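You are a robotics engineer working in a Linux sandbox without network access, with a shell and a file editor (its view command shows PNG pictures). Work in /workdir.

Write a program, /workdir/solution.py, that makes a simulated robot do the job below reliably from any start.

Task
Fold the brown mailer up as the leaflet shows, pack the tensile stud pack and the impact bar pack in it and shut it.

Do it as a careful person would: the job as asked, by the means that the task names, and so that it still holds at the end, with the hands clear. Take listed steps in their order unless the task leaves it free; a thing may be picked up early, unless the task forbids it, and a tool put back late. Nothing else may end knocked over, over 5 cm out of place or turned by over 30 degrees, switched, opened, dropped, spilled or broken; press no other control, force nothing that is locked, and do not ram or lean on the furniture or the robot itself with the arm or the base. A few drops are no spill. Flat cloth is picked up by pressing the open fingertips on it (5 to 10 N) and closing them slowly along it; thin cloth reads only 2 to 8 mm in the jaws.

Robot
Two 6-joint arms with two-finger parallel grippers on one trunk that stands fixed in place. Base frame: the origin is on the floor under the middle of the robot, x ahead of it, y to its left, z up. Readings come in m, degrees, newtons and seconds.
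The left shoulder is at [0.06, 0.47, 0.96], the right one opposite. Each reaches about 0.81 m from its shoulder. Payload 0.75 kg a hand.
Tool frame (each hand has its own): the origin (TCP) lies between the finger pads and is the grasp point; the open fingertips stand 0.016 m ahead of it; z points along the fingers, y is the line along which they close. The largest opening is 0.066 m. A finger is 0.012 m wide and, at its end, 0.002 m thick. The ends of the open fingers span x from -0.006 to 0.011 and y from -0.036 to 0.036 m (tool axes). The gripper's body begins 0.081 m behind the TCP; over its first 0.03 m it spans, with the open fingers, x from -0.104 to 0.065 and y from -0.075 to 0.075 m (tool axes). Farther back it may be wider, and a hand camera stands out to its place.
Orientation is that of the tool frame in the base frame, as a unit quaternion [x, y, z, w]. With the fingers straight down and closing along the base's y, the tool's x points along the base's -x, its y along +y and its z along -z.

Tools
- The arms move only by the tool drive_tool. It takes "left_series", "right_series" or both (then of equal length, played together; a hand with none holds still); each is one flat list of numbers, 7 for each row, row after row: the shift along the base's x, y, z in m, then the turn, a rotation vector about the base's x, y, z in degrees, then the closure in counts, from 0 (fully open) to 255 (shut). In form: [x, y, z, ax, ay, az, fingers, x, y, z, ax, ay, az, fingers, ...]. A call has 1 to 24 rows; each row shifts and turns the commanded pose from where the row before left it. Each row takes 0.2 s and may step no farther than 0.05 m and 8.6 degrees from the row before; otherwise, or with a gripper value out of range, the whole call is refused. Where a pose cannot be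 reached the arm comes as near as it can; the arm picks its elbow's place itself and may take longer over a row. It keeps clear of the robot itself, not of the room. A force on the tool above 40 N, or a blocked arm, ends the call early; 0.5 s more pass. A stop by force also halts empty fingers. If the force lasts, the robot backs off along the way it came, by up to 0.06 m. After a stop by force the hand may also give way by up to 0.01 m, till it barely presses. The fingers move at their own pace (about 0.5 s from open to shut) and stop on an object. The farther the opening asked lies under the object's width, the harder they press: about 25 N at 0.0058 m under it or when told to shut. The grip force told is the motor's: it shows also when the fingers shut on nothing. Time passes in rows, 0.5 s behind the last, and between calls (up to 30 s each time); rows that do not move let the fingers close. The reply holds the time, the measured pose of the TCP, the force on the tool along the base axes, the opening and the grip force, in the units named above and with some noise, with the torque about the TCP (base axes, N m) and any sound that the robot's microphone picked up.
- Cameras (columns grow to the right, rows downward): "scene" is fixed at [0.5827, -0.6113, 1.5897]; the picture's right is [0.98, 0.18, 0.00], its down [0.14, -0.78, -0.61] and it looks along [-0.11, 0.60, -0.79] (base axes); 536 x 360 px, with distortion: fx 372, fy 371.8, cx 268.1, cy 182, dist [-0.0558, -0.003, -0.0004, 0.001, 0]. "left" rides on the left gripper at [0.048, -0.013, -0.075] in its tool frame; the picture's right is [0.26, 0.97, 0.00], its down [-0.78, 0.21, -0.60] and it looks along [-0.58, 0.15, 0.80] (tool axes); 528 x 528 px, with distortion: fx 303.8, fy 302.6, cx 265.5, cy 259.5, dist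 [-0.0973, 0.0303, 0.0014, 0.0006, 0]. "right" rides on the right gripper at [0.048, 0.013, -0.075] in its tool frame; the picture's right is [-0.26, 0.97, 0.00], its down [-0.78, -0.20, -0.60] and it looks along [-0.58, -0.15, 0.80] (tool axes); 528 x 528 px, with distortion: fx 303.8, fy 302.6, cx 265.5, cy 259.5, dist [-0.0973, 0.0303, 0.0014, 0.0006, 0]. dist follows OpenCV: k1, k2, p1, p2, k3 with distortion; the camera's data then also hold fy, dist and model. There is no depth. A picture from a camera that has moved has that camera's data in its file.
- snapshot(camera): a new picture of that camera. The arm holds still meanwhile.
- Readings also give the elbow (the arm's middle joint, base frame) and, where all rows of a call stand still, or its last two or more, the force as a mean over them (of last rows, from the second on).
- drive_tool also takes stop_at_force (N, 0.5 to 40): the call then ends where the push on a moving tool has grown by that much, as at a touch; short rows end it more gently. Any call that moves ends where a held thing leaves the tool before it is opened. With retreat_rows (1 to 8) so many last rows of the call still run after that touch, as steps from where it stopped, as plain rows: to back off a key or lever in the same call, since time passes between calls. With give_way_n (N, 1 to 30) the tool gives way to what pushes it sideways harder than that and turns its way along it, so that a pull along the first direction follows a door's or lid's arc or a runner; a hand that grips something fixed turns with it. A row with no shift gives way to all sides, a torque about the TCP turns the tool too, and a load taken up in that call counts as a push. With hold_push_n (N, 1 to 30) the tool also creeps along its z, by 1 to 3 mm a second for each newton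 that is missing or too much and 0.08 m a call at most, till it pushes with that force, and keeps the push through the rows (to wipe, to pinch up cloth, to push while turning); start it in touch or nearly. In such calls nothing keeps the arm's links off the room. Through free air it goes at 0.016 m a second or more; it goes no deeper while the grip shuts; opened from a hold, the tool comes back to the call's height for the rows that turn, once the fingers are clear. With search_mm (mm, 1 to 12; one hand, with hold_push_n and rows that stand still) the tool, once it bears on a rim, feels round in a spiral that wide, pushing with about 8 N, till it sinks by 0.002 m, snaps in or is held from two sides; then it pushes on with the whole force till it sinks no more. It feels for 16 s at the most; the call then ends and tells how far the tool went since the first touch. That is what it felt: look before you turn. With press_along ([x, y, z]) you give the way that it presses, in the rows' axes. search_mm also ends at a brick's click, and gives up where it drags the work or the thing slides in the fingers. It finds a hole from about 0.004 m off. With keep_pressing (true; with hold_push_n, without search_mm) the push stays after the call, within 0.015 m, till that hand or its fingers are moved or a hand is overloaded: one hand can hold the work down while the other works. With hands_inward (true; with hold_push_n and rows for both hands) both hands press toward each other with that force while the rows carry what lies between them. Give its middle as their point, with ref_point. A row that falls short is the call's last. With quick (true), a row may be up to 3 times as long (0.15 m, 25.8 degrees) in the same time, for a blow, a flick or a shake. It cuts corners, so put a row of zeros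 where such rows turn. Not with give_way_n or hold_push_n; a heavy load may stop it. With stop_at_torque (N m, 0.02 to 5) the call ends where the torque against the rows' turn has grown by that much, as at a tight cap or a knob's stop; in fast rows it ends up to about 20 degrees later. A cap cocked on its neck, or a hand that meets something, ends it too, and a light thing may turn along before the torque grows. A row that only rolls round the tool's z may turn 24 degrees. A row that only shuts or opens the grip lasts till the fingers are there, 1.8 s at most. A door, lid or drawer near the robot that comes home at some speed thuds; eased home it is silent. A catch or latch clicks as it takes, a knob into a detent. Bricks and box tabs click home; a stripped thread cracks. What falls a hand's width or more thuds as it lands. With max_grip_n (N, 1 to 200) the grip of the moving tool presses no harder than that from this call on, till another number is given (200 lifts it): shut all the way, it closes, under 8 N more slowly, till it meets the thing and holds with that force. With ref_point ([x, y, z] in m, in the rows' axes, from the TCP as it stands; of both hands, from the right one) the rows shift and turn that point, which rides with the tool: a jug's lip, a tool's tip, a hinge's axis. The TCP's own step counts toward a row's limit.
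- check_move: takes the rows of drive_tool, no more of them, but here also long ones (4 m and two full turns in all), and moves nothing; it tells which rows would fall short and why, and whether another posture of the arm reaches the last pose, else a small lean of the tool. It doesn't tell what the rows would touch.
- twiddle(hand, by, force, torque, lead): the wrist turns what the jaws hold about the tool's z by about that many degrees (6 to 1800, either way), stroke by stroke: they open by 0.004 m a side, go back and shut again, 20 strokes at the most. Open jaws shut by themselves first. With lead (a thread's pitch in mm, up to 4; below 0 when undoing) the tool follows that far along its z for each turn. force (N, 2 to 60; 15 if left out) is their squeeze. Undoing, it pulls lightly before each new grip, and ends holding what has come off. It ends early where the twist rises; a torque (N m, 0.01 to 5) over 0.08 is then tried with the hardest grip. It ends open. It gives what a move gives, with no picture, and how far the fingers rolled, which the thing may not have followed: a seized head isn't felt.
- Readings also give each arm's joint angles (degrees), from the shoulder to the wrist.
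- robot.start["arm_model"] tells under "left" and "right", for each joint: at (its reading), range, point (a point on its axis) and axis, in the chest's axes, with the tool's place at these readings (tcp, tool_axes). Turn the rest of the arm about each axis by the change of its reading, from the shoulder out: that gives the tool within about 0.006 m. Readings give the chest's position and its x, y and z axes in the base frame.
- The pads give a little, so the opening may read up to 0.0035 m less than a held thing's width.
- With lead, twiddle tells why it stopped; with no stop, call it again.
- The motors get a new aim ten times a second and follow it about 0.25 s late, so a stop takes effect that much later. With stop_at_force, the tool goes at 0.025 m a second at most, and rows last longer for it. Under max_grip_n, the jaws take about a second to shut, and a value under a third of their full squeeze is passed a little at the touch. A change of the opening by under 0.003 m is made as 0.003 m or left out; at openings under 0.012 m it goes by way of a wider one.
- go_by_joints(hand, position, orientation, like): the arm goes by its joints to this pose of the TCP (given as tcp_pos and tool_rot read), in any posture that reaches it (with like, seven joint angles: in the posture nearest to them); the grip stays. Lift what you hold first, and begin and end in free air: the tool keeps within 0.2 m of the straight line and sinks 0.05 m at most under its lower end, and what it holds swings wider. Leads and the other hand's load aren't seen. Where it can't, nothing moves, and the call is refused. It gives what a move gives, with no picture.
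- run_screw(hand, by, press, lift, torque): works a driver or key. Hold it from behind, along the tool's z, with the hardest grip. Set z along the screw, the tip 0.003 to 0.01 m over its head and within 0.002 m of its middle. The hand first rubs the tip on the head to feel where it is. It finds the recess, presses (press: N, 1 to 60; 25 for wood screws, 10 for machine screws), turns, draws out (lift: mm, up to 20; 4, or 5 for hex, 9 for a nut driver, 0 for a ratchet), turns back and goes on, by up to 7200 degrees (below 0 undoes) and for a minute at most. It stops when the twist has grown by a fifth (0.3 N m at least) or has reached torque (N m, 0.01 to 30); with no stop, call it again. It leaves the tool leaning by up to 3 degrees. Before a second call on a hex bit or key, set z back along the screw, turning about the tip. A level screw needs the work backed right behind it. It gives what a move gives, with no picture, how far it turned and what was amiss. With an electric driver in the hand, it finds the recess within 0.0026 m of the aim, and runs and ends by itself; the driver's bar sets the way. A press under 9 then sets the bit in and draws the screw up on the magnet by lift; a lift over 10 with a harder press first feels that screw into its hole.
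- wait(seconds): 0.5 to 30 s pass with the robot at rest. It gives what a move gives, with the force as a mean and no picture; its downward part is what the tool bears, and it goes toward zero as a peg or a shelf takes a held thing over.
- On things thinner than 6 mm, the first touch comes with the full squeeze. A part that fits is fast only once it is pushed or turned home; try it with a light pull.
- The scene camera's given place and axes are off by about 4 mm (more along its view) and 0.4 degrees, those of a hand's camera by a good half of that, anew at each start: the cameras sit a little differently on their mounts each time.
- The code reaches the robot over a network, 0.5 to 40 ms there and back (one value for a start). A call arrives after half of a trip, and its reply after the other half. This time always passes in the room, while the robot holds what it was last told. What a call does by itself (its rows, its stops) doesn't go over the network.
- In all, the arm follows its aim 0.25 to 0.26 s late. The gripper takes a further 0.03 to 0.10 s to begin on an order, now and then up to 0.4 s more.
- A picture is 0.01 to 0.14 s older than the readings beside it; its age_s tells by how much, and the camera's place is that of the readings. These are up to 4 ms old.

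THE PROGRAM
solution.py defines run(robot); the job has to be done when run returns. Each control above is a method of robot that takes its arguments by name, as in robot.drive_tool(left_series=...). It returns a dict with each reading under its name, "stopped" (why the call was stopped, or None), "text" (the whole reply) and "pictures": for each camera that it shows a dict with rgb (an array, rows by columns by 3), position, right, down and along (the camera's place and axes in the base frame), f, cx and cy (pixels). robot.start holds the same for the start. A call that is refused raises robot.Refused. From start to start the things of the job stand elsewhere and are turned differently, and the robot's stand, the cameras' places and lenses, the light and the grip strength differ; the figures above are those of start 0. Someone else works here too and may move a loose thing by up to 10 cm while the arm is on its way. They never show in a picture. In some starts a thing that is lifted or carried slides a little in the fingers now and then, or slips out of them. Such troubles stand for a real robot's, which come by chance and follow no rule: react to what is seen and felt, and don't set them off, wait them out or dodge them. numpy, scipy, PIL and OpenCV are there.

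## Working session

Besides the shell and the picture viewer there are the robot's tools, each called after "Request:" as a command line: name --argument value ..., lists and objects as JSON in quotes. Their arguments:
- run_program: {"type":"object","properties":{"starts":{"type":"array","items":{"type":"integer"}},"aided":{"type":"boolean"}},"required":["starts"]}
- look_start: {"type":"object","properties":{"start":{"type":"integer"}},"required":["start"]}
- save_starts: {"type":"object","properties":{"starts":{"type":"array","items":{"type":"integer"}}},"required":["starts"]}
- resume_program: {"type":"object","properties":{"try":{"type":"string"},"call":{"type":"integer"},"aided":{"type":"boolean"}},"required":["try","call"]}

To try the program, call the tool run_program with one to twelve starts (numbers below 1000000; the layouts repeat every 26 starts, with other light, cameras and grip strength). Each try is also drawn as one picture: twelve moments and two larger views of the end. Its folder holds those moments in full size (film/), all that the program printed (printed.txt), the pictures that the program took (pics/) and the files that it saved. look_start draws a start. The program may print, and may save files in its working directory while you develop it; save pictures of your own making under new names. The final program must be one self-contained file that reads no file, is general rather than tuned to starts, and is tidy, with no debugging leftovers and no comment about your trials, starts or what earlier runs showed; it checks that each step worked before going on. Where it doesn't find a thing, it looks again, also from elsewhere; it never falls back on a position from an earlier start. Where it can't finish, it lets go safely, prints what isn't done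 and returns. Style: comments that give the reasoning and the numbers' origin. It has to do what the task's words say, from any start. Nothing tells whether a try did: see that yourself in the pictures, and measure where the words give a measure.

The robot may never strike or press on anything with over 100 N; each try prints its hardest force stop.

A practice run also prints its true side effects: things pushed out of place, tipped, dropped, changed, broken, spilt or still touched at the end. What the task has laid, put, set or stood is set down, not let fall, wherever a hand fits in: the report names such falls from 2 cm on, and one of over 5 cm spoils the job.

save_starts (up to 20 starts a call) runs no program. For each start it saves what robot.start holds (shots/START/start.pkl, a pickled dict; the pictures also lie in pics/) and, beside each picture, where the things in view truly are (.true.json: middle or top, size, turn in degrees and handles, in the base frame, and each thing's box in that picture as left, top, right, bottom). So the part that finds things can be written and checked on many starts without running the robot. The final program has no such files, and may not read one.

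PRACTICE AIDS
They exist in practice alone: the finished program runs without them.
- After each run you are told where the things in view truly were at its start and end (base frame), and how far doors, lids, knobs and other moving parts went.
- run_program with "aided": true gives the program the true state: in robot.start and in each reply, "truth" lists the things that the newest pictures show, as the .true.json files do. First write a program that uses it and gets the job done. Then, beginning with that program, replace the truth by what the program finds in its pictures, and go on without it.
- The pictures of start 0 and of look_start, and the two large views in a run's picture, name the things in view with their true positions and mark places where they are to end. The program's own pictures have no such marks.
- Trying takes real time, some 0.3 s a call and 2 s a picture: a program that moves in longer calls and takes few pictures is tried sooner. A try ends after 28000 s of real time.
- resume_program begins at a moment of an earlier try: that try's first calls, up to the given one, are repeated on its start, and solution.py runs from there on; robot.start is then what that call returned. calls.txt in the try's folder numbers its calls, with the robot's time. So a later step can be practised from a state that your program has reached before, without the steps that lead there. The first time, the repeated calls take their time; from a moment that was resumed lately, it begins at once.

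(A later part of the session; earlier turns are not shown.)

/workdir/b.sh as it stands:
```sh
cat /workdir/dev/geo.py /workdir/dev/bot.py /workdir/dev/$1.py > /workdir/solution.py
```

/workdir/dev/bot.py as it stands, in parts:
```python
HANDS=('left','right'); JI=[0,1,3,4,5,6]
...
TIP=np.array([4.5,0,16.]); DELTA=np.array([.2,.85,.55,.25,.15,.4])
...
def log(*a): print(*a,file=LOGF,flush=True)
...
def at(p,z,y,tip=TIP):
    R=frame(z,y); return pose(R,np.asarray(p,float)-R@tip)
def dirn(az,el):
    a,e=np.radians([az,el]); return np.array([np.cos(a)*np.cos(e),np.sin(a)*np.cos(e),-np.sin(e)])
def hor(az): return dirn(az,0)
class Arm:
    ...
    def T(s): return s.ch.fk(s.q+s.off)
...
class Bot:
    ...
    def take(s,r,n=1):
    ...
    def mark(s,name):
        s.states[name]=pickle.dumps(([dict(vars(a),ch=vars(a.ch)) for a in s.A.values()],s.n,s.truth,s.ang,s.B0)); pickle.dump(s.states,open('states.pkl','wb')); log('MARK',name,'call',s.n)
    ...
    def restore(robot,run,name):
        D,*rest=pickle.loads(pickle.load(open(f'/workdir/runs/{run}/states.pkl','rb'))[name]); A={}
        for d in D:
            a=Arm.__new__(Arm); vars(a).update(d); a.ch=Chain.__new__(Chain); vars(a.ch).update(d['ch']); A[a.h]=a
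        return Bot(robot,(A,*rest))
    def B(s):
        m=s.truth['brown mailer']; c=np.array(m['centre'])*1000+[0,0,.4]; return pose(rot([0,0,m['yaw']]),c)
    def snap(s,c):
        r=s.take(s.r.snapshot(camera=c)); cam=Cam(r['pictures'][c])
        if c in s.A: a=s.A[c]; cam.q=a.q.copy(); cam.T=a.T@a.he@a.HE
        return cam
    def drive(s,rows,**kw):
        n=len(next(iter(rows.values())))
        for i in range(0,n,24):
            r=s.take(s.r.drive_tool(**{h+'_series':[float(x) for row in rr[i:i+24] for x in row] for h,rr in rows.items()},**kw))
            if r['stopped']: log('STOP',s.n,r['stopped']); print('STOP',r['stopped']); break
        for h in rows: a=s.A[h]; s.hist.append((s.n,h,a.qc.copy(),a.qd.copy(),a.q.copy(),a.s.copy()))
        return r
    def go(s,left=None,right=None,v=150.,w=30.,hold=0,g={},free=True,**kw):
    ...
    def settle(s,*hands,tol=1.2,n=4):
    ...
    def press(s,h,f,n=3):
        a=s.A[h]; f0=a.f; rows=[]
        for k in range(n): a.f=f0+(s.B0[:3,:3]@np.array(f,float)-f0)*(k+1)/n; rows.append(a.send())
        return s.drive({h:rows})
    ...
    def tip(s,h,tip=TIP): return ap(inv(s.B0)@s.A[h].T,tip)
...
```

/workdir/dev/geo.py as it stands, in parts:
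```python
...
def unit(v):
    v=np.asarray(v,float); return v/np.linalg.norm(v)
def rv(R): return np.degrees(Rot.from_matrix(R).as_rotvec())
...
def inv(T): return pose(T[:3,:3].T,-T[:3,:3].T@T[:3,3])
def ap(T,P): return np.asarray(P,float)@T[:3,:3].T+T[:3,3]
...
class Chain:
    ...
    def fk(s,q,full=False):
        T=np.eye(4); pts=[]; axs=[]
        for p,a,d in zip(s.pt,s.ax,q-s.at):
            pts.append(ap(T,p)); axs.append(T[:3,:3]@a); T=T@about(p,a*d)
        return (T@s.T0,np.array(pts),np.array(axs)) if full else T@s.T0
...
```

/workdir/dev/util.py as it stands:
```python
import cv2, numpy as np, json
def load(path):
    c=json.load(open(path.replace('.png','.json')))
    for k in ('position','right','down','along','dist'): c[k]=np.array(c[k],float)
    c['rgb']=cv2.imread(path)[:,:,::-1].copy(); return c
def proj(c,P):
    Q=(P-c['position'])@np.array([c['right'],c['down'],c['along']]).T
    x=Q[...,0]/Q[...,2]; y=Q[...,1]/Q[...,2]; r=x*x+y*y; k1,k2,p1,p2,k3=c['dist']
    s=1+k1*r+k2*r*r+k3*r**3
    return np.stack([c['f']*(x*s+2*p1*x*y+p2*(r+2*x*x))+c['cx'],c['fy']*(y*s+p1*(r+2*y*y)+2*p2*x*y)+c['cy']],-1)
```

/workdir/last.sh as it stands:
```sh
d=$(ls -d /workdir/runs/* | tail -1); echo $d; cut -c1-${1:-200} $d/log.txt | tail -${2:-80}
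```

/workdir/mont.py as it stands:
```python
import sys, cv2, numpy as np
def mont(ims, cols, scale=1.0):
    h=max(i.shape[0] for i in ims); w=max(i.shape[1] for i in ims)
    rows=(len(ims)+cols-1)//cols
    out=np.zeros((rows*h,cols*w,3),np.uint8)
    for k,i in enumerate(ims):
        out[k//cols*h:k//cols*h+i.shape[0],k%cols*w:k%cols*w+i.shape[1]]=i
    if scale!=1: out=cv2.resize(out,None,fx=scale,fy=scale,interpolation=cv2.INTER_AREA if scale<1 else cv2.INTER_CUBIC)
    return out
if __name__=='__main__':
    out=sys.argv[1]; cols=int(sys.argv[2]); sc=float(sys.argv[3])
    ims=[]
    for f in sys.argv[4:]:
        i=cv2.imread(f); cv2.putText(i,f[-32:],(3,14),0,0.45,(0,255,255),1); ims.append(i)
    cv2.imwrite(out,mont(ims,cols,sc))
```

```bash
cd /workdir && sh last.sh
```

```text
/workdir/runs/013_start4
TRIAL 20 6
36 down [235.3   3.2  -0.5] [0.0, -0.0, -0.0] [2. 7. 7.]
37 push [224.6  -0.4  -0.4] [0.0, -0.0, -0.0] [ 4. 15. -3.]
39 z1 [224.4  -1.   -0.4] [0.1, 0.0, 0.0] [ 4. 18. -5.]
40 z4 [224.3  -1.9   1.7] [1.0, 0.0, 0.0] [ 4. 14. -5.]
41 z8 [224.3  -5.9   4.3] [1.5, 0.4, 0.2] [ 3.  7. -4.]
42 z14 [210.9  -6.1   8.6] [0.4, 0.4, 0.2] [ 1.  3. -5.]
44 off [244.2  -1.7  13.7] [0.4, 0.4, 0.2] [ -1. -16.   3.]
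47 flat [196.9  -1.6   2.1] [-0.0, 0.0, -0.0] [-0.  1.  6.]
TRIAL 30 6
56 down [235.4  -2.6  -0.5] [-0.0, 0.0, -0.0] [ -3. -16.   8.]
57 push [224.5   0.3  -0.2] [0.0, 0.0, -0.0] [ 5. 15. -3.]
59 z1 [224.7  -1.4  -0. ] [0.0, 0.0, -0.0] [ 4. 13. -6.]
60 z4 [224.8  -2.6   1.5] [0.7, 0.0, -0.0] [ 4. 15. -6.]
61 z8 [215.2  -2.6   6.2] [0.9, 0.1, -0.0] [ 3. 17. -6.]
62 z14 [214.2  -4.4  10. ] [0.9, 0.1, -0.0] [ 1.  9. -6.]
64 off [246.3  -1.1  15.4] [0.9, 0.1, -0.0] [ -4. -16.   3.]
67 flat [196.2  -2.7   2.4] [-0.0, 0.0, -0.0] [ -1. -13.   6.]
TRIAL 40 6
75 down [235.3   0.6  -0.1] [-0.0, 0.0, -0.0] [ -4. -17.   5.]
76 push [224.6   0.3  -0. ] [0.0, 0.0, -0.0] [ 8. 17. -5.]
78 z1 [224.4  -1.8   0.5] [0.0, 0.0, -0.0] [ 5.  7. -5.]
79 z4 [213.4  -1.2   3.6] [-0.0, 0.0, -0.0] [ 3. 16. -7.]
80 z8 [212.1  -1.1   7.6] [-0.0, 0.0, -0.0] [ 3. 16. -8.]
81 z14 [211.7  -2.2  11.9] [-0.0, 0.0, -0.0] [ 2. 14. -7.]
83 off [244.3   0.1  16.6] [-0.0, 0.0, -0.0] [ -3. -13.   3.]
86 flat [197.1   0.8   2.6] [0.0, -0.0, 0.0] [ -4. -15.   3.]
TRIAL 40 14
95 down [235.3   1.7   0.1] [0.0, -0.0, 0.0] [ -4. -16.   4.]
96 push [224.3   0.9  -0.1] [0.0, -0.0, 0.0] [ 7. 13. -5.]
98 z1 [224.5  -0.2   0.7] [0.3, -0.0, 0.0] [ 7. 13. -6.]
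99 z4 [224.4  -0.1   3.5] [1.2, 0.5, 0.3] [ 8. 17. -6.]
100 z8 [204.7  -0.7   7.5] [0.2, 0.6, 0.5] [ 3. 18. -6.]
101 z14 [204.7  -0.5  13.7] [0.2, 0.6, 0.5] [ 4. 17. -7.]
103 off [246.4  -0.3  17.4] [0.2, 0.6, 0.5] [ -5. -17.   3.]
106 flat [196.2   0.7   2.9] [0.0, -0.1, 0.1] [ -4. -15.   5.]
TRIAL 50 8
115 down [235.6   0.5   0.1] [0.0, -0.1, 0.1] [ -5. -16.   6.]
116 push [224.8   1.1   0.1] [0.0, -0.1, 0.1] [ 8. 19. -6.]
118 z1 [224.3   0.4   1.7] [0.1, -0.1, 0.1] [ 8. 18. -8.]
119 z4 [224.    0.4   3.8] [0.8, 0.3, 0.2] [ 6. 13. -7.]
120 z8 [224.    0.4   7.3] [1.8, 1.0, 0.8] [ 7. 15. -6.]
121 z14 [223.4   0.6  14.1] [3.7, 2.3, 2.1] [ 7. 18. -7.]
123 off [246.9  -0.2  17.3] [0.1, 1.0, 1.1] [ -5. -18.   4.]
126 flat [196.3   2.    2.8] [0.0, -0.0, 0.0] [ -4. -15.   6.]
```

```bash
cd /workdir && ls runs/013_start4/pics/*right.png && python3 mont.py view/a.png 2 1.3 $(ls runs/013_start4/pics/*right.png | tail -4)
```

```text
runs/013_start4/pics/049_right.png
runs/013_start4/pics/055_right.png
runs/013_start4/pics/072_right.png
runs/013_start4/pics/078_right.png
runs/013_start4/pics/094_right.png
runs/013_start4/pics/100_right.png
runs/013_start4/pics/117_right.png
runs/013_start4/pics/123_right.png
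runs/013_start4/pics/139_right.png
runs/013_start4/pics/144_right.png
```

View /workdir/view/a.png

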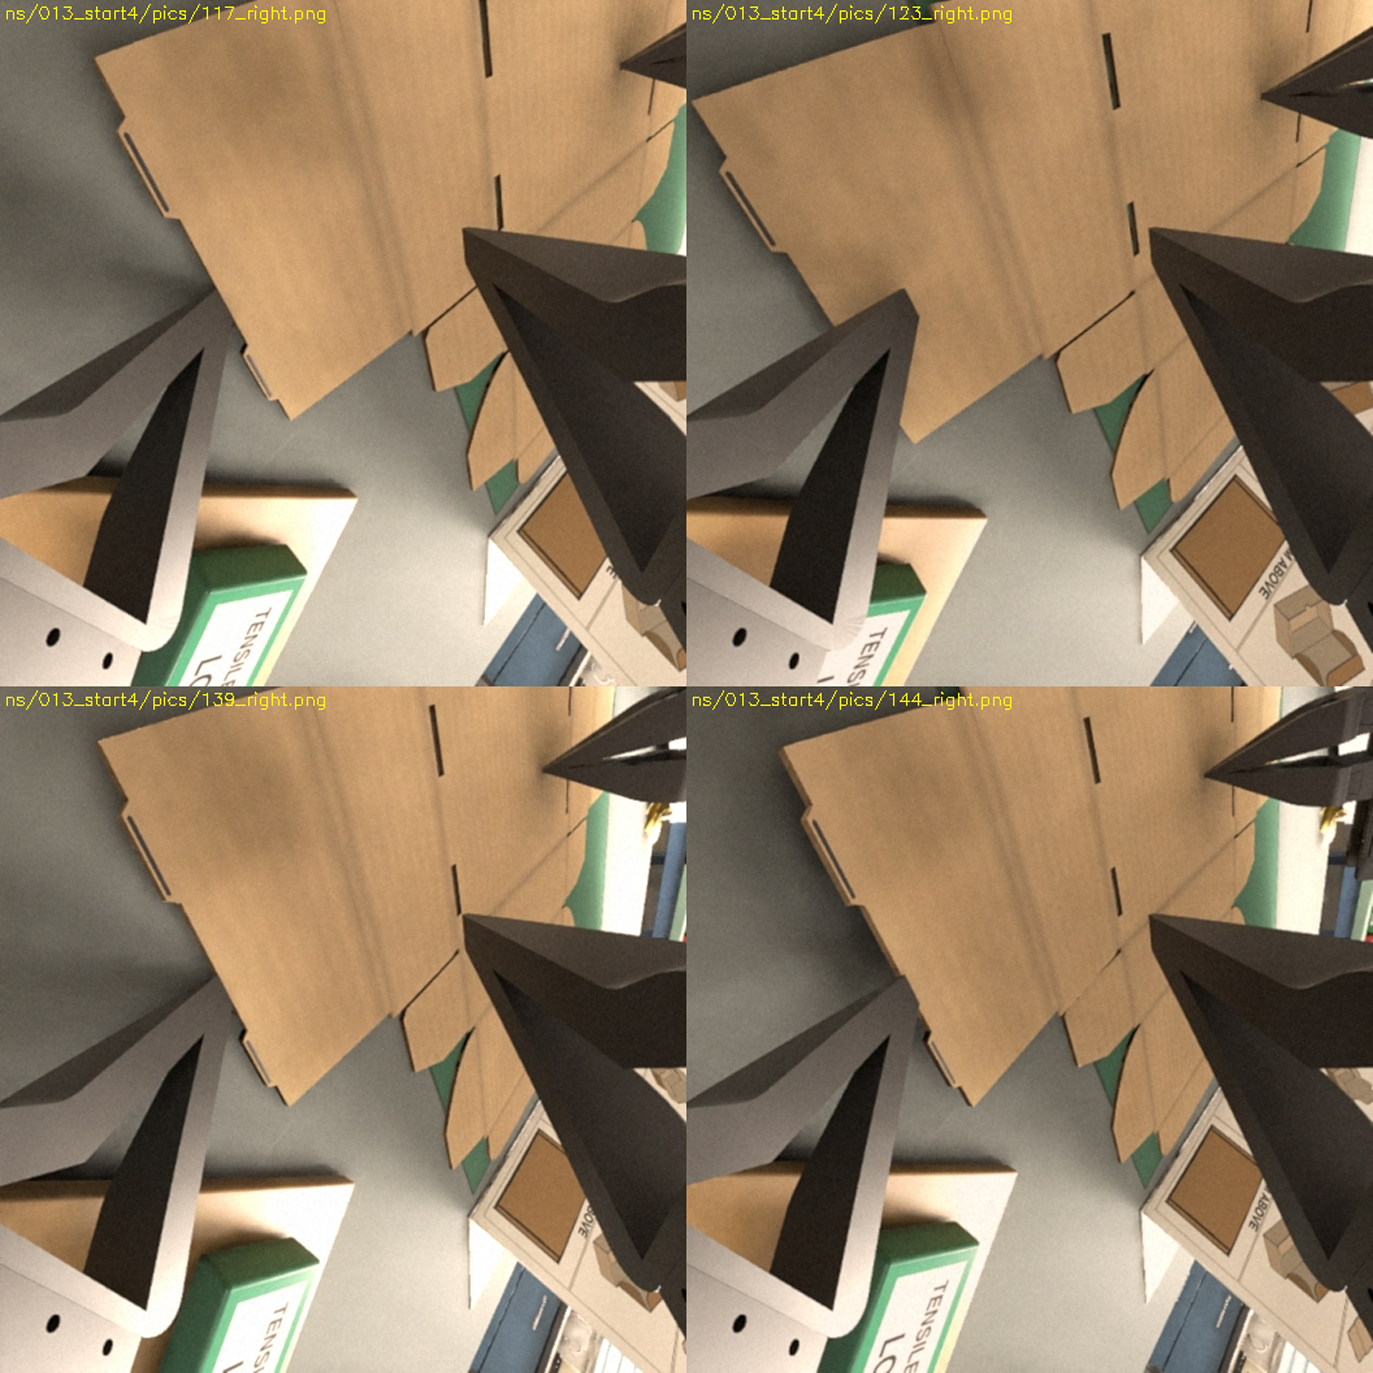

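```bash
cd /workdir && cat > dev/e7.py <<'E'
def run(robot):
    b=Bot.restore(robot,'007_start4','cal'); B=b.B0
    Lp=lambda z:B@at([-60,0,z],dirn(0,70),hor(90))
    b.go(left=Lp(60),g={'left':255}); b.go(left=Lp(10),v=60); b.settle('left')
    b.go(left=Lp(2.5),v=30,free=False); b.press('left',[0,0,-10])
    N=('outerR','topR','innerR')
    def say(t): b.snap('scene'); log(b.n,t,b.tip('right',tp).round(1),[b.ang[n] if n in b.fresh else None for n in N],(B[:3,:3].T@b.R.F).round(0),b.truth['brown mailer']['centre'],b.truth['brown mailer']['tilt'])
    tp=np.array([4.5,-34,16.])
    Rp=lambda x,z,t=50:B@at([x,0,z],dirn(180,90-t),dirn(180,-t),tp)
    b.go(right=Rp(235,50),g={'right':0}); b.go(right=Rp(235,8),v=60); b.settle('right')
    b.go(right=Rp(235,-2),v=30,free=False); b.go(right=Rp(212,-2),v=30,free=False); say('push')
    b.go(right=Rp(210,22),v=60,free=False); say('lift')
    b.go(right=Rp(240,22),v=60); say('off')
    b.go(right=Rp(240,-2),v=60,free=False); say('down')
    b.go(right=Rp(205,-2),v=30,free=False); say('scoop'); b.snap('right'); b.mark('scooped')
    b.go(right=Rp(205,30),v=30); say('up')
    tp=TIP; b.go(right=Rp(260,30),v=60); say('off')
    b.go(right=Rp(260,2),v=60,g={'right':255}); Rp=lambda x,z,t=50:B@at([x,0,z],dirn(180,90-t),dirn(180,-t),tp)
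    b.mark('closed')
E
sh b.sh e7; python3 dev/dry.py 4 2>&1 | tail -3
```

```text
    if e>.5 or (q<s.ch.lim[:,0]+2).any() or (q>s.ch.lim[:,1]-2).any(): raise RuntimeError(f'{s.h} unreachable {T[:3,3]} {q} {e}')
                                                                       ^^^^^^^^^^^^^^^^^^^^^^^^^^^^^^^^^^^^^^^^^^^^^^^^^^^^^^^^^^
RuntimeError: right unreachable [ 513.25 -154.3   775.73] [ 20.81  68.05  44.23  44.88  86.21 -27.83] 0.0001761890973739355
```

Request:
resume_program --try "007_start4" --call 21 --aided true

```text
start 4: the program crashed; ended at 62 s after 18 calls; force stops 0; side effects: sp mailer is still touched; picture: runs/014_start4/film.png
truly, at the start (base frame, m): brown mailer middle [0.371, 0.027, 0.741], turned -53.0 degrees; tensile stud pack middle [0.647, -0.148, 0.756], turned -17.0 degrees; brown mailer inside top [0.375, 0.029, 0.743], turned -53.0 degrees; impact bar pack middle [0.62, -0.24, 0.756], turned -17.0 degrees; brown mailer left outer wall middle [0.294, 0.129, 0.741], turned to 0.0 degrees (shut 90.0, open 0.0); brown mailer left wall top middle [0.274, 0.155, 0.741], turned to 0.0 degrees (shut 90.0, open 0.0); brown mailer left front ear middle [0.226, 0.07, 0.741], turned to -0.0 degrees (shut 90.0, open 0.0); brown mailer left inner wall middle [0.255, 0.181, 0.741], turned to 0.0 degrees (shut 90.0, open 0.0); brown mailer left back ear middle [0.369, 0.179, 0.741], turned to 0.0 degrees (shut 90.0, open 0.0); brown mailer front wall middle [0.299, -0.028, 0.741], turned to 0.0 degrees (shut 90.0, open 0.0); brown mailer back wall middle [0.444, 0.082, 0.741], turned to -0.0 degrees (shut 90.0, open 0.0); brown mailer left lid wing middle [0.451, 0.223, 0.741], turned to 0.0 degrees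 (shut 90.0, open 0.0); brown mailer lid middle [0.515, 0.136, 0.741], turned to -0.0 degrees (shut 90.0, open 0.0); brown mailer right outer wall middle [0.449, -0.075, 0.741], turned to 0.0 degrees (shut 90.0, open 0.0); brown mailer right front ear middle [0.374, -0.125, 0.741], turned to -0.0 degrees (shut 90.0, open 0.0); brown mailer right back ear middle [0.517, -0.016, 0.741], turned to 0.0 degrees (shut 90.0, open 0.0)
truly, at the end (base frame, m): brown mailer middle [0.372, 0.027, 0.741], turned -53.0 degrees; tensile stud pack middle [0.647, -0.148, 0.756], turned -17.0 degrees; brown mailer inside top [0.375, 0.029, 0.743], turned -53.0 degrees; impact bar pack middle [0.62, -0.24, 0.756], turned -17.0 degrees; brown mailer right inner wall middle [0.488, -0.127, 0.742], turned to -0.0 degrees (shut 90.0, open 0.0); brown mailer left outer wall middle [0.294, 0.129, 0.742], turned to 0.0 degrees (shut 90.0, open 0.0); brown mailer right wall top middle [0.469, -0.102, 0.742], turned to -0.0 degrees (shut 90.0, open 0.0); brown mailer left wall top middle [0.274, 0.155, 0.742], turned to -0.0 degrees (shut 90.0, open 0.0); brown mailer left back ear middle [0.369, 0.178, 0.742], turned to 0.0 degrees (shut 90.0, open 0.0); brown mailer back wall middle [0.444, 0.082, 0.741], turned to 0.0 degrees (shut 90.0, open 0.0); brown mailer left front ear middle [0.226, 0.07, 0.742], turned to 0.0 degrees (shut 90.0, open 0.0); brown mailer front wall middle [0.299, -0.028, 0.742], turned to 0.0 degrees (shut 90.0, open 0.0); brown mailer right outer wall middle [0.449, -0.075, 0.742], turned to 0.0 degrees (shut 90.0, open 0.0); brown mailer left inner wall middle [0.255, 0.18, 0.742], turned to -0.0 degrees (shut 90.0, open 0.0); dispatch board middle [0.634, -0.194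, 0.744], turned -17.0 degrees; brown mailer right back ear middle [0.517, -0.017, 0.742], turned to 0.0 degrees (shut 90.0, open 0.0)
truly, parts that move: brown mailer left outer wall turns from 90 (shut) to 0 (open) degrees: 0 at the start, 0 to 0 on the way, 0 at the end; brown mailer left wall top turns from 90 (shut) to 0 (open) degrees: 0 at the start, 0 to 0 on the way, -0 at the end; brown mailer left front ear turns from 90 (shut) to 0 (open) degrees: -0 at the start, -0 to -0 on the way, 0 at the end; brown mailer left inner wall turns from 90 (shut) to 0 (open) degrees: 0 at the start, 0 to 0 on the way, -0 at the end; brown mailer left back ear turns from 90 (shut) to 0 (open) degrees: 0 at the start, 0 to 0 on the way, 0 at the end; brown mailer front wall turns from 90 (shut) to 0 (open) degrees: 0 at the start, 0 to 0 on the way, 0 at the end; brown mailer back wall turns from 90 (shut) to 0 (open) degrees: -0 at the start, -0 to -0 on the way, 0 at the end; brown mailer left lid wing turns from 90 (shut) to 0 (open) degrees: 0 at the start, 0 to 0 on the way, 0 at the end
Traceback (most recent call last):
  File "solution.py", line 276, in run
    b.go(right=Rp(240,-2),v=60,free=False); say('down')
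    ~~~~^^^^^^^^^^^^^^^^^^^^^^^^^^^^^^^^^^
  File "solution.py", line 210, in go
    for h in P: rows[h]+=[s.A[h].row(interp(S[h],P[h][k],(i+1)/n)) for i in range(n)]
                          ~~~~~~~~~~^^^^^^^^^^^^^^^^^^^^^^^^^^^^^^
  File "solution.py", line 158, in row
    if e>.5 or (q<s.ch.lim[:,0]+2).any() or (q>s.ch.lim[:,1]-2).any(): raise RuntimeError(f'{s.h} unreachable {T[:3,3]} {q} {e}')
                                                                       ^^^^^^^^^^^^^^^^^^^^^^^^^^^^^^^^^^^^^^^^^^^^^^^^^^^^^^^^^^
RuntimeError: right unreachable [ 513.25 -154.3   775.73] [ 20.81  68.05  44.23  44.88  86.21 -27.83] 0.0001761890973739355
```

```bash
cd /workdir && sh last.sh
```

```text
/workdir/runs/014_start4
35 push [223.1   2.4   0.2] [0.0, -0.0, 0.0] [ 9. 19. -6.] [0.372, 0.027, 0.741] 0
37 lift [208.    1.2  22.6] [0.0, -0.0, -0.0] [ 4. 18. -7.] [0.372, 0.027, 0.741] 0
39 off [240.4   0.7  22.2] [0.0, -0.0, -0.0] [ -5. -19.   3.] [0.372, 0.027, 0.741] 0
```

```bash
cd /workdir && python3 - <<'E'
import sys; sys.path.insert(0,'dev')
from geo import *
st=pickle.load(open('shots/4/start.pkl','rb'))
for h in('left','right'):
    ch=Chain(st['arm_model'][h]); print(h,ch.lim.T); T,p,a=ch.fk(np.zeros(6),True); print(T[:3],p,a,sep='\n')
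E
cat dev/maps.py; python3 -c "
import json
for s in (0,4,7,13):
    T={}
    for c in('scene','left','right'):
        for t in json.load(open(f'/workdir/shots/{s}/pics/000_{c}.true.json'))['things']: T[t['name']]=t
    print([k for k in T if 'mailer' not in k])
"
```

```text
left [[-175. -104.    2. -175. -105. -175.]
 [ 175.   70.  178.  175.  126.  175.]]
[[   1.      0.     -0.    119.51]
 [  -0.      1.     -0.    469.96]
 [   0.      0.      1.   1759.77]]
[[  60.    470.    911.9 ]
 [  60.    470.    960.  ]
 [ 119.56  470.04 1260.04]
 [ 119.56  469.98 1460.02]
 [ 119.56  470.   1560.03]
 [ 119.59  469.98 1664.75]]
[[ 0.  0. -1.]
 [ 0.  1.  0.]
 [ 0.  1.  0.]
 [ 0.  0. -1.]
 [ 0.  1.  0.]
 [ 0.  0. -1.]]
right [[-175. -104.    2. -175. -105. -175.]
 [ 175.   70.  178.  175.  126.  175.]]
[[   1.     -0.     -0.    119.53]
 [   0.      1.     -0.   -470.  ]
 [   0.      0.      1.   1759.68]]
[[  60.   -470.    912.  ]
 [  60.   -470.    960.  ]
 [ 119.62 -470.02 1260.01]
 [ 119.62 -469.97 1459.98]
 [ 119.68 -470.02 1559.91]
 [ 119.6  -470.03 1664.64]]
[[ 0.  0.  1.]
 [-0.  1.  0.]
 [-0.  1. -0.]
 [ 0. -0.  1.]
 [ 0.  1. -0.]
 [-0. -0.  1.]]
import sys; sys.path.insert(0,'/workdir/dev'); sys.path.insert(0,'/workdir')
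from util import *; from mont import mont
ims=[]; s=0.003
for i in range(26):
    c=load(f'shots/{i}/pics/000_scene.png')
    ys=np.arange(0.62,-0.5,-s); xs=np.arange(0.95,0.0,-s)
    Y,X=np.meshgrid(ys,xs); uv=proj(c,np.stack([X,Y,0*X+0.74],-1)).astype(np.float32)
    im=cv2.remap(c['rgb'][:,:,::-1],uv[...,0],uv[...,1],cv2.INTER_CUBIC)
    im=np.clip(im*(120/im.mean()),0,255).astype(np.uint8)
    P=lambda x,y:(int((0.62-y)/s),int((0.95-x)/s))
    for y in(.47,-.47): cv2.circle(im,P(.06,y),int(.6/s),(0,0,255),1); cv2.circle(im,P(.06,y),4,(0,0,255),-1)
    cv2.putText(im,str(i),(3,16),0,.6,(0,255,255),2); ims.append(im)
cv2.imwrite('view/a.png',mont(ims[:25],5))
['tensile stud pack', 'impact bar pack']
['tensile stud pack', 'impact bar pack']
['tensile stud pack', 'impact bar pack', 'dispatch board']
['tensile stud pack', 'impact bar pack']
```

```bash
cd /workdir && cat > dev/e7.py <<'E'
def run(robot):
    b=Bot.restore(robot,'007_start4','cal'); B=b.B0
    Lp=lambda z:B@at([-30,0,z],dirn(0,70),hor(90))
    b.go(left=Lp(60),g={'left':255}); b.go(left=Lp(10),v=60); b.settle('left')
    b.go(left=Lp(2.5),v=30,free=False); b.press('left',[0,0,-15])
    N=('outerR','topR','innerR')
    def h(): return round(sum(b.ang[n]*r for n,r in zip(N,(123.4,64.3,57.6)))/57.3,1)
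    def say(t): log('  ',t,b.tip('right',tp).round(1),h())
    for tilt,f,g in((5,3,0),(5,8,0),(15,3,0),(15,8,0),(25,3,0),(25,8,0),(35,3,0),(35,8,0),(45,3,0),(45,8,0),(10,5,255),(25,5,255),(40,5,255)):
        y=dirn(180,-tilt); tp=np.array([4.5,-34 if g==0 else -1,16.]); log('TRIAL',tilt,f,g)
        x0=ap(inv(B),np.array(b.truth['brown mailer']['centre'])*1000)[0]+222.5
        Rp=lambda x,z:B@at([x0+x,0,z],dirn(180,90-tilt),y,tp)
        b.go(right=Rp(10,30),g={'right':g}); b.go(right=Rp(10,8),v=60); b.snap('scene')
        b.go(right=Rp(10,-2),v=30,free=False); b.go(right=Rp(0,-2),v=30,free=False); b.press('right',[-f,0,0]); say('push')
        for z in (2,5,9,15): b.go(right=Rp(0,z),v=20,free=False); say(f'z{z}')
        ok=h()>3; b.press('right',[0,0,0],1); b.go(right=Rp(20,20),v=100)
        if h()>.3: b.go(right=[Rp(20,30),Rp(-20,30),Rp(-20,1),Rp(-20,30)],v=60,free=False)
E
sh b.sh e7; python3 dev/dry.py 4 2>&1 | tail -3
```

```text
left min [34. -7. 97. -6. 22.  1.] max [ 57.  38. 106.  -4.  79.  30.]
right min [ 21.  -7.  46.  -2.  63. -27.] max [ 39.  67. 106.  42.  84.  32.]
```

Request:
resume_program --try "007_start4" --call 21 --aided true

```text
start 4: the program ran to its end; ended at 220 s after 177 calls; force stops 0; side effects: sp mailer is still touched; picture: runs/015_start4/film.png
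truly, at the start (base frame, m): brown mailer middle [0.371, 0.027, 0.741], turned -53.0 degrees; tensile stud pack middle [0.647, -0.148, 0.756], turned -17.0 degrees; brown mailer inside top [0.375, 0.029, 0.743], turned -53.0 degrees; impact bar pack middle [0.62, -0.24, 0.756], turned -17.0 degrees; brown mailer left outer wall middle [0.294, 0.129, 0.741], turned to 0.0 degrees (shut 90.0, open 0.0); brown mailer left wall top middle [0.274, 0.155, 0.741], turned to 0.0 degrees (shut 90.0, open 0.0); brown mailer left front ear middle [0.226, 0.07, 0.741], turned to -0.0 degrees (shut 90.0, open 0.0); brown mailer left inner wall middle [0.255, 0.181, 0.741], turned to 0.0 degrees (shut 90.0, open 0.0); brown mailer left back ear middle [0.369, 0.179, 0.741], turned to 0.0 degrees (shut 90.0, open 0.0); brown mailer front wall middle [0.299, -0.028, 0.741], turned to 0.0 degrees (shut 90.0, open 0.0); brown mailer back wall middle [0.444, 0.082, 0.741], turned to -0.0 degrees (shut 90.0, open 0.0); brown mailer left lid wing middle [0.451, 0.223, 0.741], turned to 0.0 degrees (shut 90.0, open 0.0); brown mailer lid middle [0.515, 0.136, 0.741], turned to -0.0 degrees (shut 90.0, open 0.0); brown mailer right outer wall middle [0.449, -0.075, 0.741], turned to 0.0 degrees (shut 90.0, open 0.0); brown mailer right front ear middle [0.374, -0.125, 0.741], turned to -0.0 degrees (shut 90.0, open 0.0); brown mailer right back ear middle [0.517, -0.016, 0.741], turned to 0.0 degrees (shut 90.0, open 0.0)
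truly, at the end (base frame, m): brown mailer middle [0.372, 0.026, 0.741], turned -53.0 degrees; tensile stud pack middle [0.647, -0.148, 0.756], turned -17.0 degrees; brown mailer inside top [0.375, 0.029, 0.743], turned -53.0 degrees; impact bar pack middle [0.607, -0.219, 0.756], turned -17.0 degrees; brown mailer right inner wall middle [0.488, -0.128, 0.742], turned to 0.8 degrees (shut 90.0, open 0.0); brown mailer right wall top middle [0.469, -0.102, 0.742], turned to 0.7 degrees (shut 90.0, open 0.0); brown mailer right outer wall middle [0.449, -0.076, 0.741], turned to -0.0 degrees (shut 90.0, open 0.0); brown mailer back wall middle [0.445, 0.081, 0.742], turned to 0.0 degrees (shut 90.0, open 0.0); brown mailer left outer wall middle [0.295, 0.128, 0.742], turned to 0.1 degrees (shut 90.0, open 0.0); brown mailer front wall middle [0.299, -0.028, 0.742], turned to 0.0 degrees (shut 90.0, open 0.0); brown mailer right back ear middle [0.517, -0.018, 0.742], turned to 0.0 degrees (shut 90.0, open 0.0); brown mailer left back ear middle [0.37, 0.178, 0.742], turned to 0.0 degrees (shut 90.0, open 0.0); brown mailer left wall top middle [0.275, 0.155, 0.742], turned to -0.0 degrees (shut 90.0, open 0.0); brown mailer right front ear middle [0.374, -0.125, 0.742], turned to 0.0 degrees (shut 90.0, open 0.0); dispatch board middle [0.634, -0.194, 0.744], turned -17.0 degrees; brown mailer left inner wall middle [0.256, 0.181, 0.742], turned to -0.0 degrees (shut 90.0, open 0.0)
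truly, parts that move: brown mailer left outer wall turns from 90 (shut) to 0 (open) degrees: 0 at the start, 0 to 0.1 on the way, 0.1 at the end; brown mailer left wall top turns from 90 (shut) to 0 (open) degrees: 0 at the start, 0 to 0 on the way, -0 at the end; brown mailer left front ear turns from 90 (shut) to 0 (open) degrees: -0 at the start, -0 to -0 on the way, 0 at the end; brown mailer left inner wall turns from 90 (shut) to 0 (open) degrees: 0 at the start, 0 to 0 on the way, -0 at the end; brown mailer left back ear turns from 90 (shut) to 0 (open) degrees: 0 at the start, 0 to 0 on the way, 0 at the end; brown mailer front wall turns from 90 (shut) to 0 (open) degrees: 0 at the start, 0 to 0 on the way, 0 at the end; brown mailer back wall turns from 90 (shut) to 0 (open) degrees: -0 at the start, -0 to -0 on the way, 0 at the end; brown mailer left lid wing turns from 90 (shut) to 0 (open) degrees: 0 at the start, 0 to 0 on the way, 0 at the end
```

```bash
cd /workdir && cat runs/015*/log.txt | tr -d '\n' | sed 's/TRIAL/\nT/g; s/  */ /g'
```

```text
T 5 3 0 push [234.1 -5.8 -1.3] 0.0 z2 [224.2 -6.2 -0.7] 0.0 z5 [224.2 -6.2 -0.7] 0.0 z9 [224.2 -6.5 3.1] 3.8 z15 [224.1 -6.7 8. ] 8.7
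T 5 8 0 push [224.1 -3.8 -1.1] 0.4 z2 [223.8 -3.9 -0.7] 0.4 z5 [223.9 -4.5 1.2] 2.4 z9 [223.7 -4.7 5. ] 6.3 z15 [223. -4.7 11.5] 13.0
T 15 3 0 push [223.5 -0.1 -0.5] 1.0 z2 [223.5 -0. 1.9] 3.3 z5 [223.4 -0.3 5. ] 6.5 z9 [223.1 -0.6 9. ] 10.6 z15 [222.6 -1.5 14.5] 16.7
T 15 8 0 push [222.8 -0. -0.4] 1.8 z2 [222.7 -0. 2. ] 4.6 z5 [222.6 -0.2 5.9] 8.3 z9 [221.7 -0.9 8.5] 11.0 z15 [220.8 -0.8 15.4] 18.3
T 25 3 0 push [223.2 0.6 -0.4] -0.0 z2 [223.4 -1. 1. ] 1.3 z5 [223.2 -1. 4.6] 4.9 z9 [212.2 -4.6 6.7] 3.3 z15 [203. -3.8 13. ] 3.3
T 25 8 0 push [222.8 1.4 0.1] 1.6 z2 [222.6 1.3 2.8] 4.4 z5 [222.3 1.4 6.8] 8.6 z9 [222. 1.5 11.5] 13.5 z15 [203.3 -1.3 16.2] 39.5
T 35 3 0 push [221.2 -0.1 0.3] 5.8 z2 [213.9 -1.4 1.8] 14.4 z5 [212.2 -2.8 3. ] 17.0 z9 [210.9 -3.7 5.7] 20.5 z15 [209.7 -3. 12.8] 27.5
T 35 8 0 push [223. -0.3 0.8] 2.2 z2 [222.9 -0.1 3. ] 4.6 z5 [222.6 -0.1 5.9] 7.4 z9 [222.5 -0.7 10. ] 11.7 z15 [221.1 -0.6 16.6] 18.5
T 45 3 0 push [223.3 1.1 -0.1] 1.6 z2 [223.6 0.1 3.5] 4.9 z5 [223.1 -1.1 4.6] 5.9 z9 [223.1 -1.8 6.7] 7.9 z15 [204. -2.2 13.6] 3.0
T 45 8 0 push [194.7 -1.3 0.5] 23.4 z2 [193.2 -1.6 3. ] 26.5 z5 [192.3 -2. 6. ] 29.8 z9 [188.7 -3.2 8.8] 34.3 z15 [187.2 -3.2 14.2] 39.8
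T 10 5 255 push [225. 0.6 -0.7] 1.7 z2 [224.9 0.5 1.7] 4.0 z5 [224.5 0.6 4.2] 6.8 z9 [224.1 -0.2 8.6] 11.1 z15 [223.2 -0.6 13.8] 16.5
T 25 5 255 push [224.4 0.3 -1. ] 1.0 z2 [224.6 -0.7 1.2] 2.9 z5 [224.4 -0.9 3.8] 5.7 z9 [224.1 -0.8 8. ] 9.7 z15 [223.5 -0.7 14.3] 16.3
T 40 5 255 push [199.2 1.9 6.2] 1.6 z2 [197.9 0.5 6.8] 1.6 z5 [197.7 -0.1 7.1] 1.6 z9 [197.7 -0.3 10.1] 1.6 z15 [197.4 -1.6 14.2] 1.6
```

```bash
cd /workdir
cat > dev/e8.py <<'E'
def run(robot):
    b=Bot.restore(robot,'007_start4','cal'); B=b.B0
    Rp=lambda z:B@at([10,88,z],dirn(90,40),hor(180))
    Rp=lambda z:B@at([10,88,z],unit(dirn(90,45)+[-.35,0,0]),hor(180))
    b.go(right=Rp(60),g={'right':255}); b.go(right=Rp(12),v=60); b.settle('right')
    b.go(right=Rp(4),v=30,free=False); b.press('right',[0,0,-15]); b.say('hold',hands=['right'])
    def say(t): log(b.n,t,b.tip('left',tp).round(1),b.ang['bearL'] if 'bearL' in b.fresh else None,b.ang['back'],(B[:3,:3].T@b.L.F).round(0),b.truth['brown mailer']['centre'],b.truth['brown mailer']['yaw'])
    tp=np.array([4.5,-34,16.])
    Lp=lambda x,z,t=15:B@at([x,86,z],dirn(0,90-t),dirn(0,-t),tp)
    b.go(left=Lp(-165,60),g={'left':0}); b.go(left=Lp(-165,8),v=60); b.snap('scene')
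    b.go(left=Lp(-165,-2),v=30,free=False); say('down'); b.go(left=Lp(-153.5,-2),v=30,free=False); say('edge'); b.press('left',[5,0,0]); say('push')
    for a in(3,6,10,15,20,25,30):
        c,s=np.cos(np.radians(a)),np.sin(np.radians(a)); b.L.f=B[:3,:3]@[5*c,0,-5*s]
        b.go(left=Lp(-94.9-58*c,-1+58*s),v=20,free=False); say(f'a{a}')
    b.press('left',[0,0,0],1); b.go(left=Lp(-175,28),v=60); say('off'); b.go(left=Lp(-175,28),hold=10); say('later'); b.mark('lifted')
    tp=TIP; Lp=lambda x,z,t=25:B@at([x,86,z],dirn(0,90-t),dirn(0,-t),tp)
    b.go(left=[Lp(-175,60)],g={'left':255}); b.go(left=Lp(-170,2),v=60)
    for x,z in((-140,2),(-128,15),(-115,25),(-100,35),(-90,35),(-75,35),(-60,28),(-50,15),(-48,6)):
        b.go(left=Lp(x,z),v=40,free=False); b.snap('scene'); say('fold')
        b.go(left=Lp(-165,max(z-15,2)),v=80); b.snap('scene'); say('   released')
        b.go(left=Lp(-130,20) if x>-120 else Lp(-165,2),v=60)
    b.go(left=Lp(-165,20),hold=20); say('later'); robot.wait(seconds=20); b.snap('scene'); say('later')
E
sh b.sh e8; python3 dev/dry.py 4 2>&1 | tail -3
```

```text
    if e>.5 or (q<s.ch.lim[:,0]+2).any() or (q>s.ch.lim[:,1]-2).any(): raise RuntimeError(f'{s.h} unreachable {T[:3,3]} {q} {e}')
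                                                                       ^^^^^^^^^^^^^^^^^^^^^^^^^^^^^^^^^^^^^^^^^^^^^^^^^^^^^^^^^^
RuntimeError: left unreachable [329.11 218.02 769.5 ] [  41.95   19.94  135.38   78.16    2.82 -185.32] 0.0003710095952152466
```

```bash
cd /workdir && sed -i 's/tp=TIP; Lp=lambda x,z,t=25/tp=TIP; Lp=lambda x,z,t=12/; s/Lp=lambda x,z,t=15/Lp=lambda x,z,t=10/' dev/e8.py && sh b.sh e8; python3 dev/dry.py 4 2>&1 | tail -3
```

```text
    b.go(left=Lp(-165,20),hold=20); say('later'); robot.wait(seconds=20); b.snap('scene'); say('later')
                                                  ^^^^^^^^^^
AttributeError: 'Robot' object has no attribute 'wait'
```

Request:
resume_program --try "007_start4" --call 21 --aided true

```text
start 4: the program ran to its end; ended at 146 s after 74 calls; force stops 0; side effects: sp mailer back is still touched; picture: runs/016_start4/film.png
truly, at the start (base frame, m): brown mailer middle [0.371, 0.027, 0.741], turned -53.0 degrees; tensile stud pack middle [0.647, -0.148, 0.756], turned -17.0 degrees; brown mailer inside top [0.375, 0.029, 0.743], turned -53.0 degrees; impact bar pack middle [0.62, -0.24, 0.756], turned -17.0 degrees; brown mailer left outer wall middle [0.294, 0.129, 0.741], turned to 0.0 degrees (shut 90.0, open 0.0); brown mailer left wall top middle [0.274, 0.155, 0.741], turned to 0.0 degrees (shut 90.0, open 0.0); brown mailer left front ear middle [0.226, 0.07, 0.741], turned to -0.0 degrees (shut 90.0, open 0.0); brown mailer left inner wall middle [0.255, 0.181, 0.741], turned to 0.0 degrees (shut 90.0, open 0.0); brown mailer left back ear middle [0.369, 0.179, 0.741], turned to 0.0 degrees (shut 90.0, open 0.0); brown mailer front wall middle [0.299, -0.028,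 0.741], turned to 0.0 degrees (shut 90.0, open 0.0); brown mailer back wall middle [0.444, 0.082, 0.741], turned to -0.0 degrees (shut 90.0, open 0.0); brown mailer left lid wing middle [0.451, 0.223, 0.741], turned to 0.0 degrees (shut 90.0, open 0.0); brown mailer lid middle [0.515, 0.136, 0.741], turned to -0.0 degrees (shut 90.0, open 0.0); brown mailer right outer wall middle [0.449, -0.075, 0.741], turned to 0.0 degrees (shut 90.0, open 0.0); brown mailer right front ear middle [0.374, -0.125, 0.741], turned to -0.0 degrees (shut 90.0, open 0.0); brown mailer right back ear middle [0.517, -0.016, 0.741], turned to 0.0 degrees (shut 90.0, open 0.0)
truly, at the end (base frame, m): brown mailer middle [0.371, 0.027, 0.742], turned -53.0 degrees; tensile stud pack middle [0.647, -0.148, 0.756], turned -17.0 degrees; brown mailer inside top [0.375, 0.029, 0.743], turned -53.0 degrees; impact bar pack middle [0.62, -0.24, 0.756], turned -17.0 degrees; brown mailer back wall middle [0.444, 0.082, 0.741], turned to 0.0 degrees (shut 90.0, open 0.0); brown mailer left back ear middle [0.369, 0.179, 0.742], turned to 0.0 degrees (shut 90.0, open 0.0); brown mailer left wall top middle [0.274, 0.155, 0.742], turned to -0.0 degrees (shut 90.0, open 0.0); brown mailer left inner wall middle [0.255, 0.181, 0.742], turned to -0.0 degrees (shut 90.0, open 0.0); brown mailer lid middle [0.515, 0.136, 0.741], turned to 0.0 degrees (shut 90.0, open 0.0); brown mailer left outer wall middle [0.294, 0.129, 0.742], turned to 0.0 degrees (shut 90.0, open 0.0); brown mailer right back ear middle [0.517, -0.016, 0.742], turned to 0.0 degrees (shut 90.0, open 0.0); brown mailer left lid wing middle [0.451, 0.223, 0.742], turned to 0.0 degrees (shut 90.0, open 0.0); brown mailer right lid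 wing middle [0.582, 0.05, 0.742], turned to 0.0 degrees (shut 90.0, open 0.0); brown mailer right outer wall middle [0.449, -0.075, 0.742], turned to 0.0 degrees (shut 90.0, open 0.0); brown mailer right wall top middle [0.469, -0.101, 0.742], turned to -0.0 degrees (shut 90.0, open 0.0); brown mailer front wall middle [0.299, -0.028, 0.742], turned to -0.0 degrees (shut 90.0, open 0.0)
truly, parts that move: brown mailer left outer wall turns from 90 (shut) to 0 (open) degrees: 0 at the start, 0 to 0 on the way, 0 at the end; brown mailer left wall top turns from 90 (shut) to 0 (open) degrees: 0 at the start, 0 to 0 on the way, -0 at the end; brown mailer left front ear turns from 90 (shut) to 0 (open) degrees: -0 at the start, -0 to -0 on the way, -0 at the end; brown mailer left inner wall turns from 90 (shut) to 0 (open) degrees: 0 at the start, 0 to 0 on the way, -0 at the end; brown mailer left back ear turns from 90 (shut) to 0 (open) degrees: 0 at the start, 0 to 0 on the way, 0 at the end; brown mailer front wall turns from 90 (shut) to 0 (open) degrees: 0 at the start, 0 to 0 on the way, -0 at the end; brown mailer back wall turns from 90 (shut) to 0 (open) degrees: -0 at the start, -0 to -0 on the way, 0 at the end; brown mailer left lid wing turns from 90 (shut) to 0 (open) degrees: 0 at the start, 0 to 0 on the way, 0 at the end
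```

```bash
cd /workdir && sh last.sh
```

```text
/workdir/runs/016_start4
29 hold r tip [ 8.4 89.5  5.8] err [-1.6  1.5  1.8] F [ 1. -3. 17.] box [0. 0. 1.] -53.0 0
33 down [-173.5   83.8   -0.9] 0.0 -0.0 [-0.  1.  7.] [0.371, 0.027, 0.742] -53.0
34 edge [-168.9   85.    -0.9] 0.0 -0.0 [-19.  -1.  16.] [0.371, 0.027, 0.742] -53.0
35 push [-153.7   84.9    0.9] 0.0 -0.0 [-9. -0.  3.] [0.371, 0.027, 0.742] -53.0
36 a3 [-149.2   84.4    7.7] 0.0 -0.0 [ 1.  1. -6.] [0.371, 0.027, 0.742] -53.0
37 a6 [-148.9   84.5   10.6] 0.0 -0.0 [ 1.  0. -6.] [0.371, 0.027, 0.742] -53.0
38 a10 [-149.6   84.4   14.5] 0.0 -0.0 [ 1.  0. -7.] [0.371, 0.027, 0.742] -53.0
39 a15 [-148.4   84.3   18.5] 0.0 -0.0 [-1.  1. -6.] [0.371, 0.027, 0.742] -53.0
40 a20 [-147.5   83.7   23.1] 0.0 -0.0 [-0.  1. -6.] [0.371, 0.027, 0.742] -53.0
41 a25 [-146.8   83.7   26.7] 0.0 -0.0 [-1.  0. -6.] [0.371, 0.027, 0.742] -53.0
42 a30 [-144.7   84.    30.7] 0.0 -0.0 [ 0.  1. -7.] [0.371, 0.027, 0.742] -53.0
44 off [-180.3   83.4   30.5] 0.0 -0.0 [ 8. -0. -5.] [0.371, 0.027, 0.742] -53.0
45 later [-180.4   84.    30.7] 0.0 -0.0 [ 5.  0. -3.] [0.371, 0.027, 0.742] -53.0
MARK lifted call 45
49 fold [-153.7   86.3   -0.7] 0.0 -0.0 [-19.  -0.  15.] [0.371, 0.027, 0.742] -53.0
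51    released [-168.7   84.9    3.2] 0.0 -0.0 [ 7. -0. -6.] [0.371, 0.027, 0.742] -53.0
54 fold [-129.7   85.7   10.7] 0.0 -0.0 [-8.  1.  3.] [0.371, 0.027, 0.742] -53.0
56    released [-165.8   84.8    2.1] 0.0 -0.0 [ 7. -1. -6.] [0.371, 0.027, 0.742] -53.0
59 fold [-115.    87.3   19.5] 0.0 -0.0 [-8. -0.  3.] [0.371, 0.027, 0.742] -53.0
61    released [-164.3   85.9    9.2] 0.0 -0.0 [ 8.  1. -5.] [0.371, 0.027, 0.742] -53.0
64 fold [-100.3   86.6   30.7] 0.0 -0.0 [-8.  0.  2.] [0.371, 0.027, 0.742] -53.0
66    released [-164.4   84.7   22.1] 0.0 -0.0 [ 8. -1. -5.] [0.371, 0.027, 0.742] -53.0
69 fold [-90.4  87.4  30.2] 0.0 -0.0 [-9.  0.  2.] [0.371, 0.027, 0.742] -53.0
71    released [-164.5   86.    22.6] 0.0 -0.0 [ 8.  1. -5.] [0.371, 0.027, 0.742] -53.0
74 fold [-75.7  86.6  30.5] 0.0 -0.0 [-9.  1.  2.] [0.371, 0.027, 0.742] -53.0
76    released [-163.6   85.9   21.8] 0.0 -0.0 [ 8.  0. -5.] [0.371, 0.027, 0.742] -53.0
79 fold [-60.8  86.4  22.7] 0.0 -0.0 [-9.  1.  3.] [0.371, 0.027, 0.742] -53.0
81    released [-165.5   85.5   15.4] 0.0 -0.0 [ 7. -0. -5.] [0.371, 0.027, 0.742] -53.0
84 fold [-51.   86.    9.9] 0.0 -0.0 [-9.  0.  3.] [0.371, 0.027, 0.742] -53.0
86    released [-164.1   86.1    4.5] 0.0 -0.0 [ 8.  0. -6.] [0.371, 0.027, 0.742] -53.0
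89 fold [-49.2  86.4   2.5] 0.0 0.0 [-10.  -0.   4.] [0.371, 0.027, 0.742] -53.0
91    released [-164.6   85.1    4.7] 0.0 0.0 [ 7.  1. -5.] [0.371, 0.027, 0.742] -53.0
93 later [-164.8   85.6   23. ] 0.0 0.0 [ 8. -1. -5.] [0.371, 0.027, 0.742] -53.0
94 later [-164.8   85.6   23. ] 0.0 0.0 [ 8. -1. -5.] [0.371, 0.027, 0.742] -53.0
```

```bash
cd /workdir && cat > dev/e9.py <<'E'
def run(robot):
    b=Bot(robot); rng=np.random.default_rng(5); D=[]
    q={'left':np.array([25.,15,80,10,60,10]),'right':np.array([25.,15,80,-10,60,10])}
    for h in HANDS:
        a=b.A[h]; T=a.ch.fk(q[h]); r=b.take(robot.go_by_joints(hand=h,position=[float(x) for x in T[:3,3]/1000],orientation=[float(x) for x in Rot.from_matrix(T[:3,:3]).as_quat()]))
        a.cmd=T; log(h,q[h],a.q,r['text'][:300])
    def move(qq,hold,dq=6):
        n=int(np.ceil(max(abs((qq[h]-q[h])*[1,1,1,.6,.6,.6]).sum() for h in HANDS)/dq)); rows={}
        for h in HANDS:
            a=b.A[h]; rows[h]=[]
            for i in range(n):
                C=a.ch.fk(q[h]+(qq[h]-q[h])*(i+1)/n); rows[h].append([*((C-a.cmd)[:3,3]/1000),*rv(C[:3,:3]@a.cmd[:3,:3].T),255]); a.cmd=C
            rows[h]+=[[0]*6+[255]]*hold; q[h]=qq[h]
        r=b.drive(rows); D.append((dict(q),{h:b.A[h].q.copy() for h in HANDS},hold,{k:v for k,v in r.items() if k not in('pictures','truth','text')}))
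    def ok(h,x):
        T,p,_=b.A[h].ch.fk(x,True); t=T[:3,3]*[1,1 if h=='left' else -1,1]
        return t[2]>(1010 if h=='left' else 900) and t[2]<1080 and p[4,2]>t[2]+20 and t[0]>330 and t[1]>150 and t[1]<480 and 25<x[4]<105 and 35<x[2]<130 and abs(x[3])<70 and abs(x[5])<100
    for k in range(140):
        qq={}
        for h in HANDS:
            for _ in range(5000):
                d=rng.choice([-1,1],6)*(rng.uniform(2,4,6) if k%3 else rng.uniform(2,[8,14,22,30,25,40]))
                if k%7==6: d=rng.normal(size=6)*.5
                if ok(h,q[h]+d) or (k<3 and ok(h,q[h]+2*d)): break
            else: d=d*0
            qq[h]=q[h]+d
        move(qq,0,[5,2][k%2] if k%3 else 5)
        if k%4==0: move(qq,3)
        if k%20==0: move(qq,20)
    pickle.dump((robot.start['arm_model'],D),open('D.pkl','wb'))
E
sh b.sh e9; python3 - <<'E'
import sys; sys.path.insert(0,'dev')
from geo import *
st=pickle.load(open('shots/4/start.pkl','rb'))
print(Chain(st['arm_model']['left']).fk(np.array([25.,15,80,10,60,10])))
E
```

```text
[[  -0.91    0.25    0.32  517.41]
 [   0.14    0.94   -0.32  223.52]
 [  -0.38   -0.24   -0.89 1029.87]
 [   0.      0.      0.      1.  ]]
```

```bash
cd /workdir && sed -i "s/and t\[0\]>330 and/and t[0]>330 and (h=='right' or t[0]<540) and/; s/(1010 if h=='left' else 900)/(950 if h=='left' else 900)/" dev/e9.py && sh b.sh e9
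```

```text
(no output)
```

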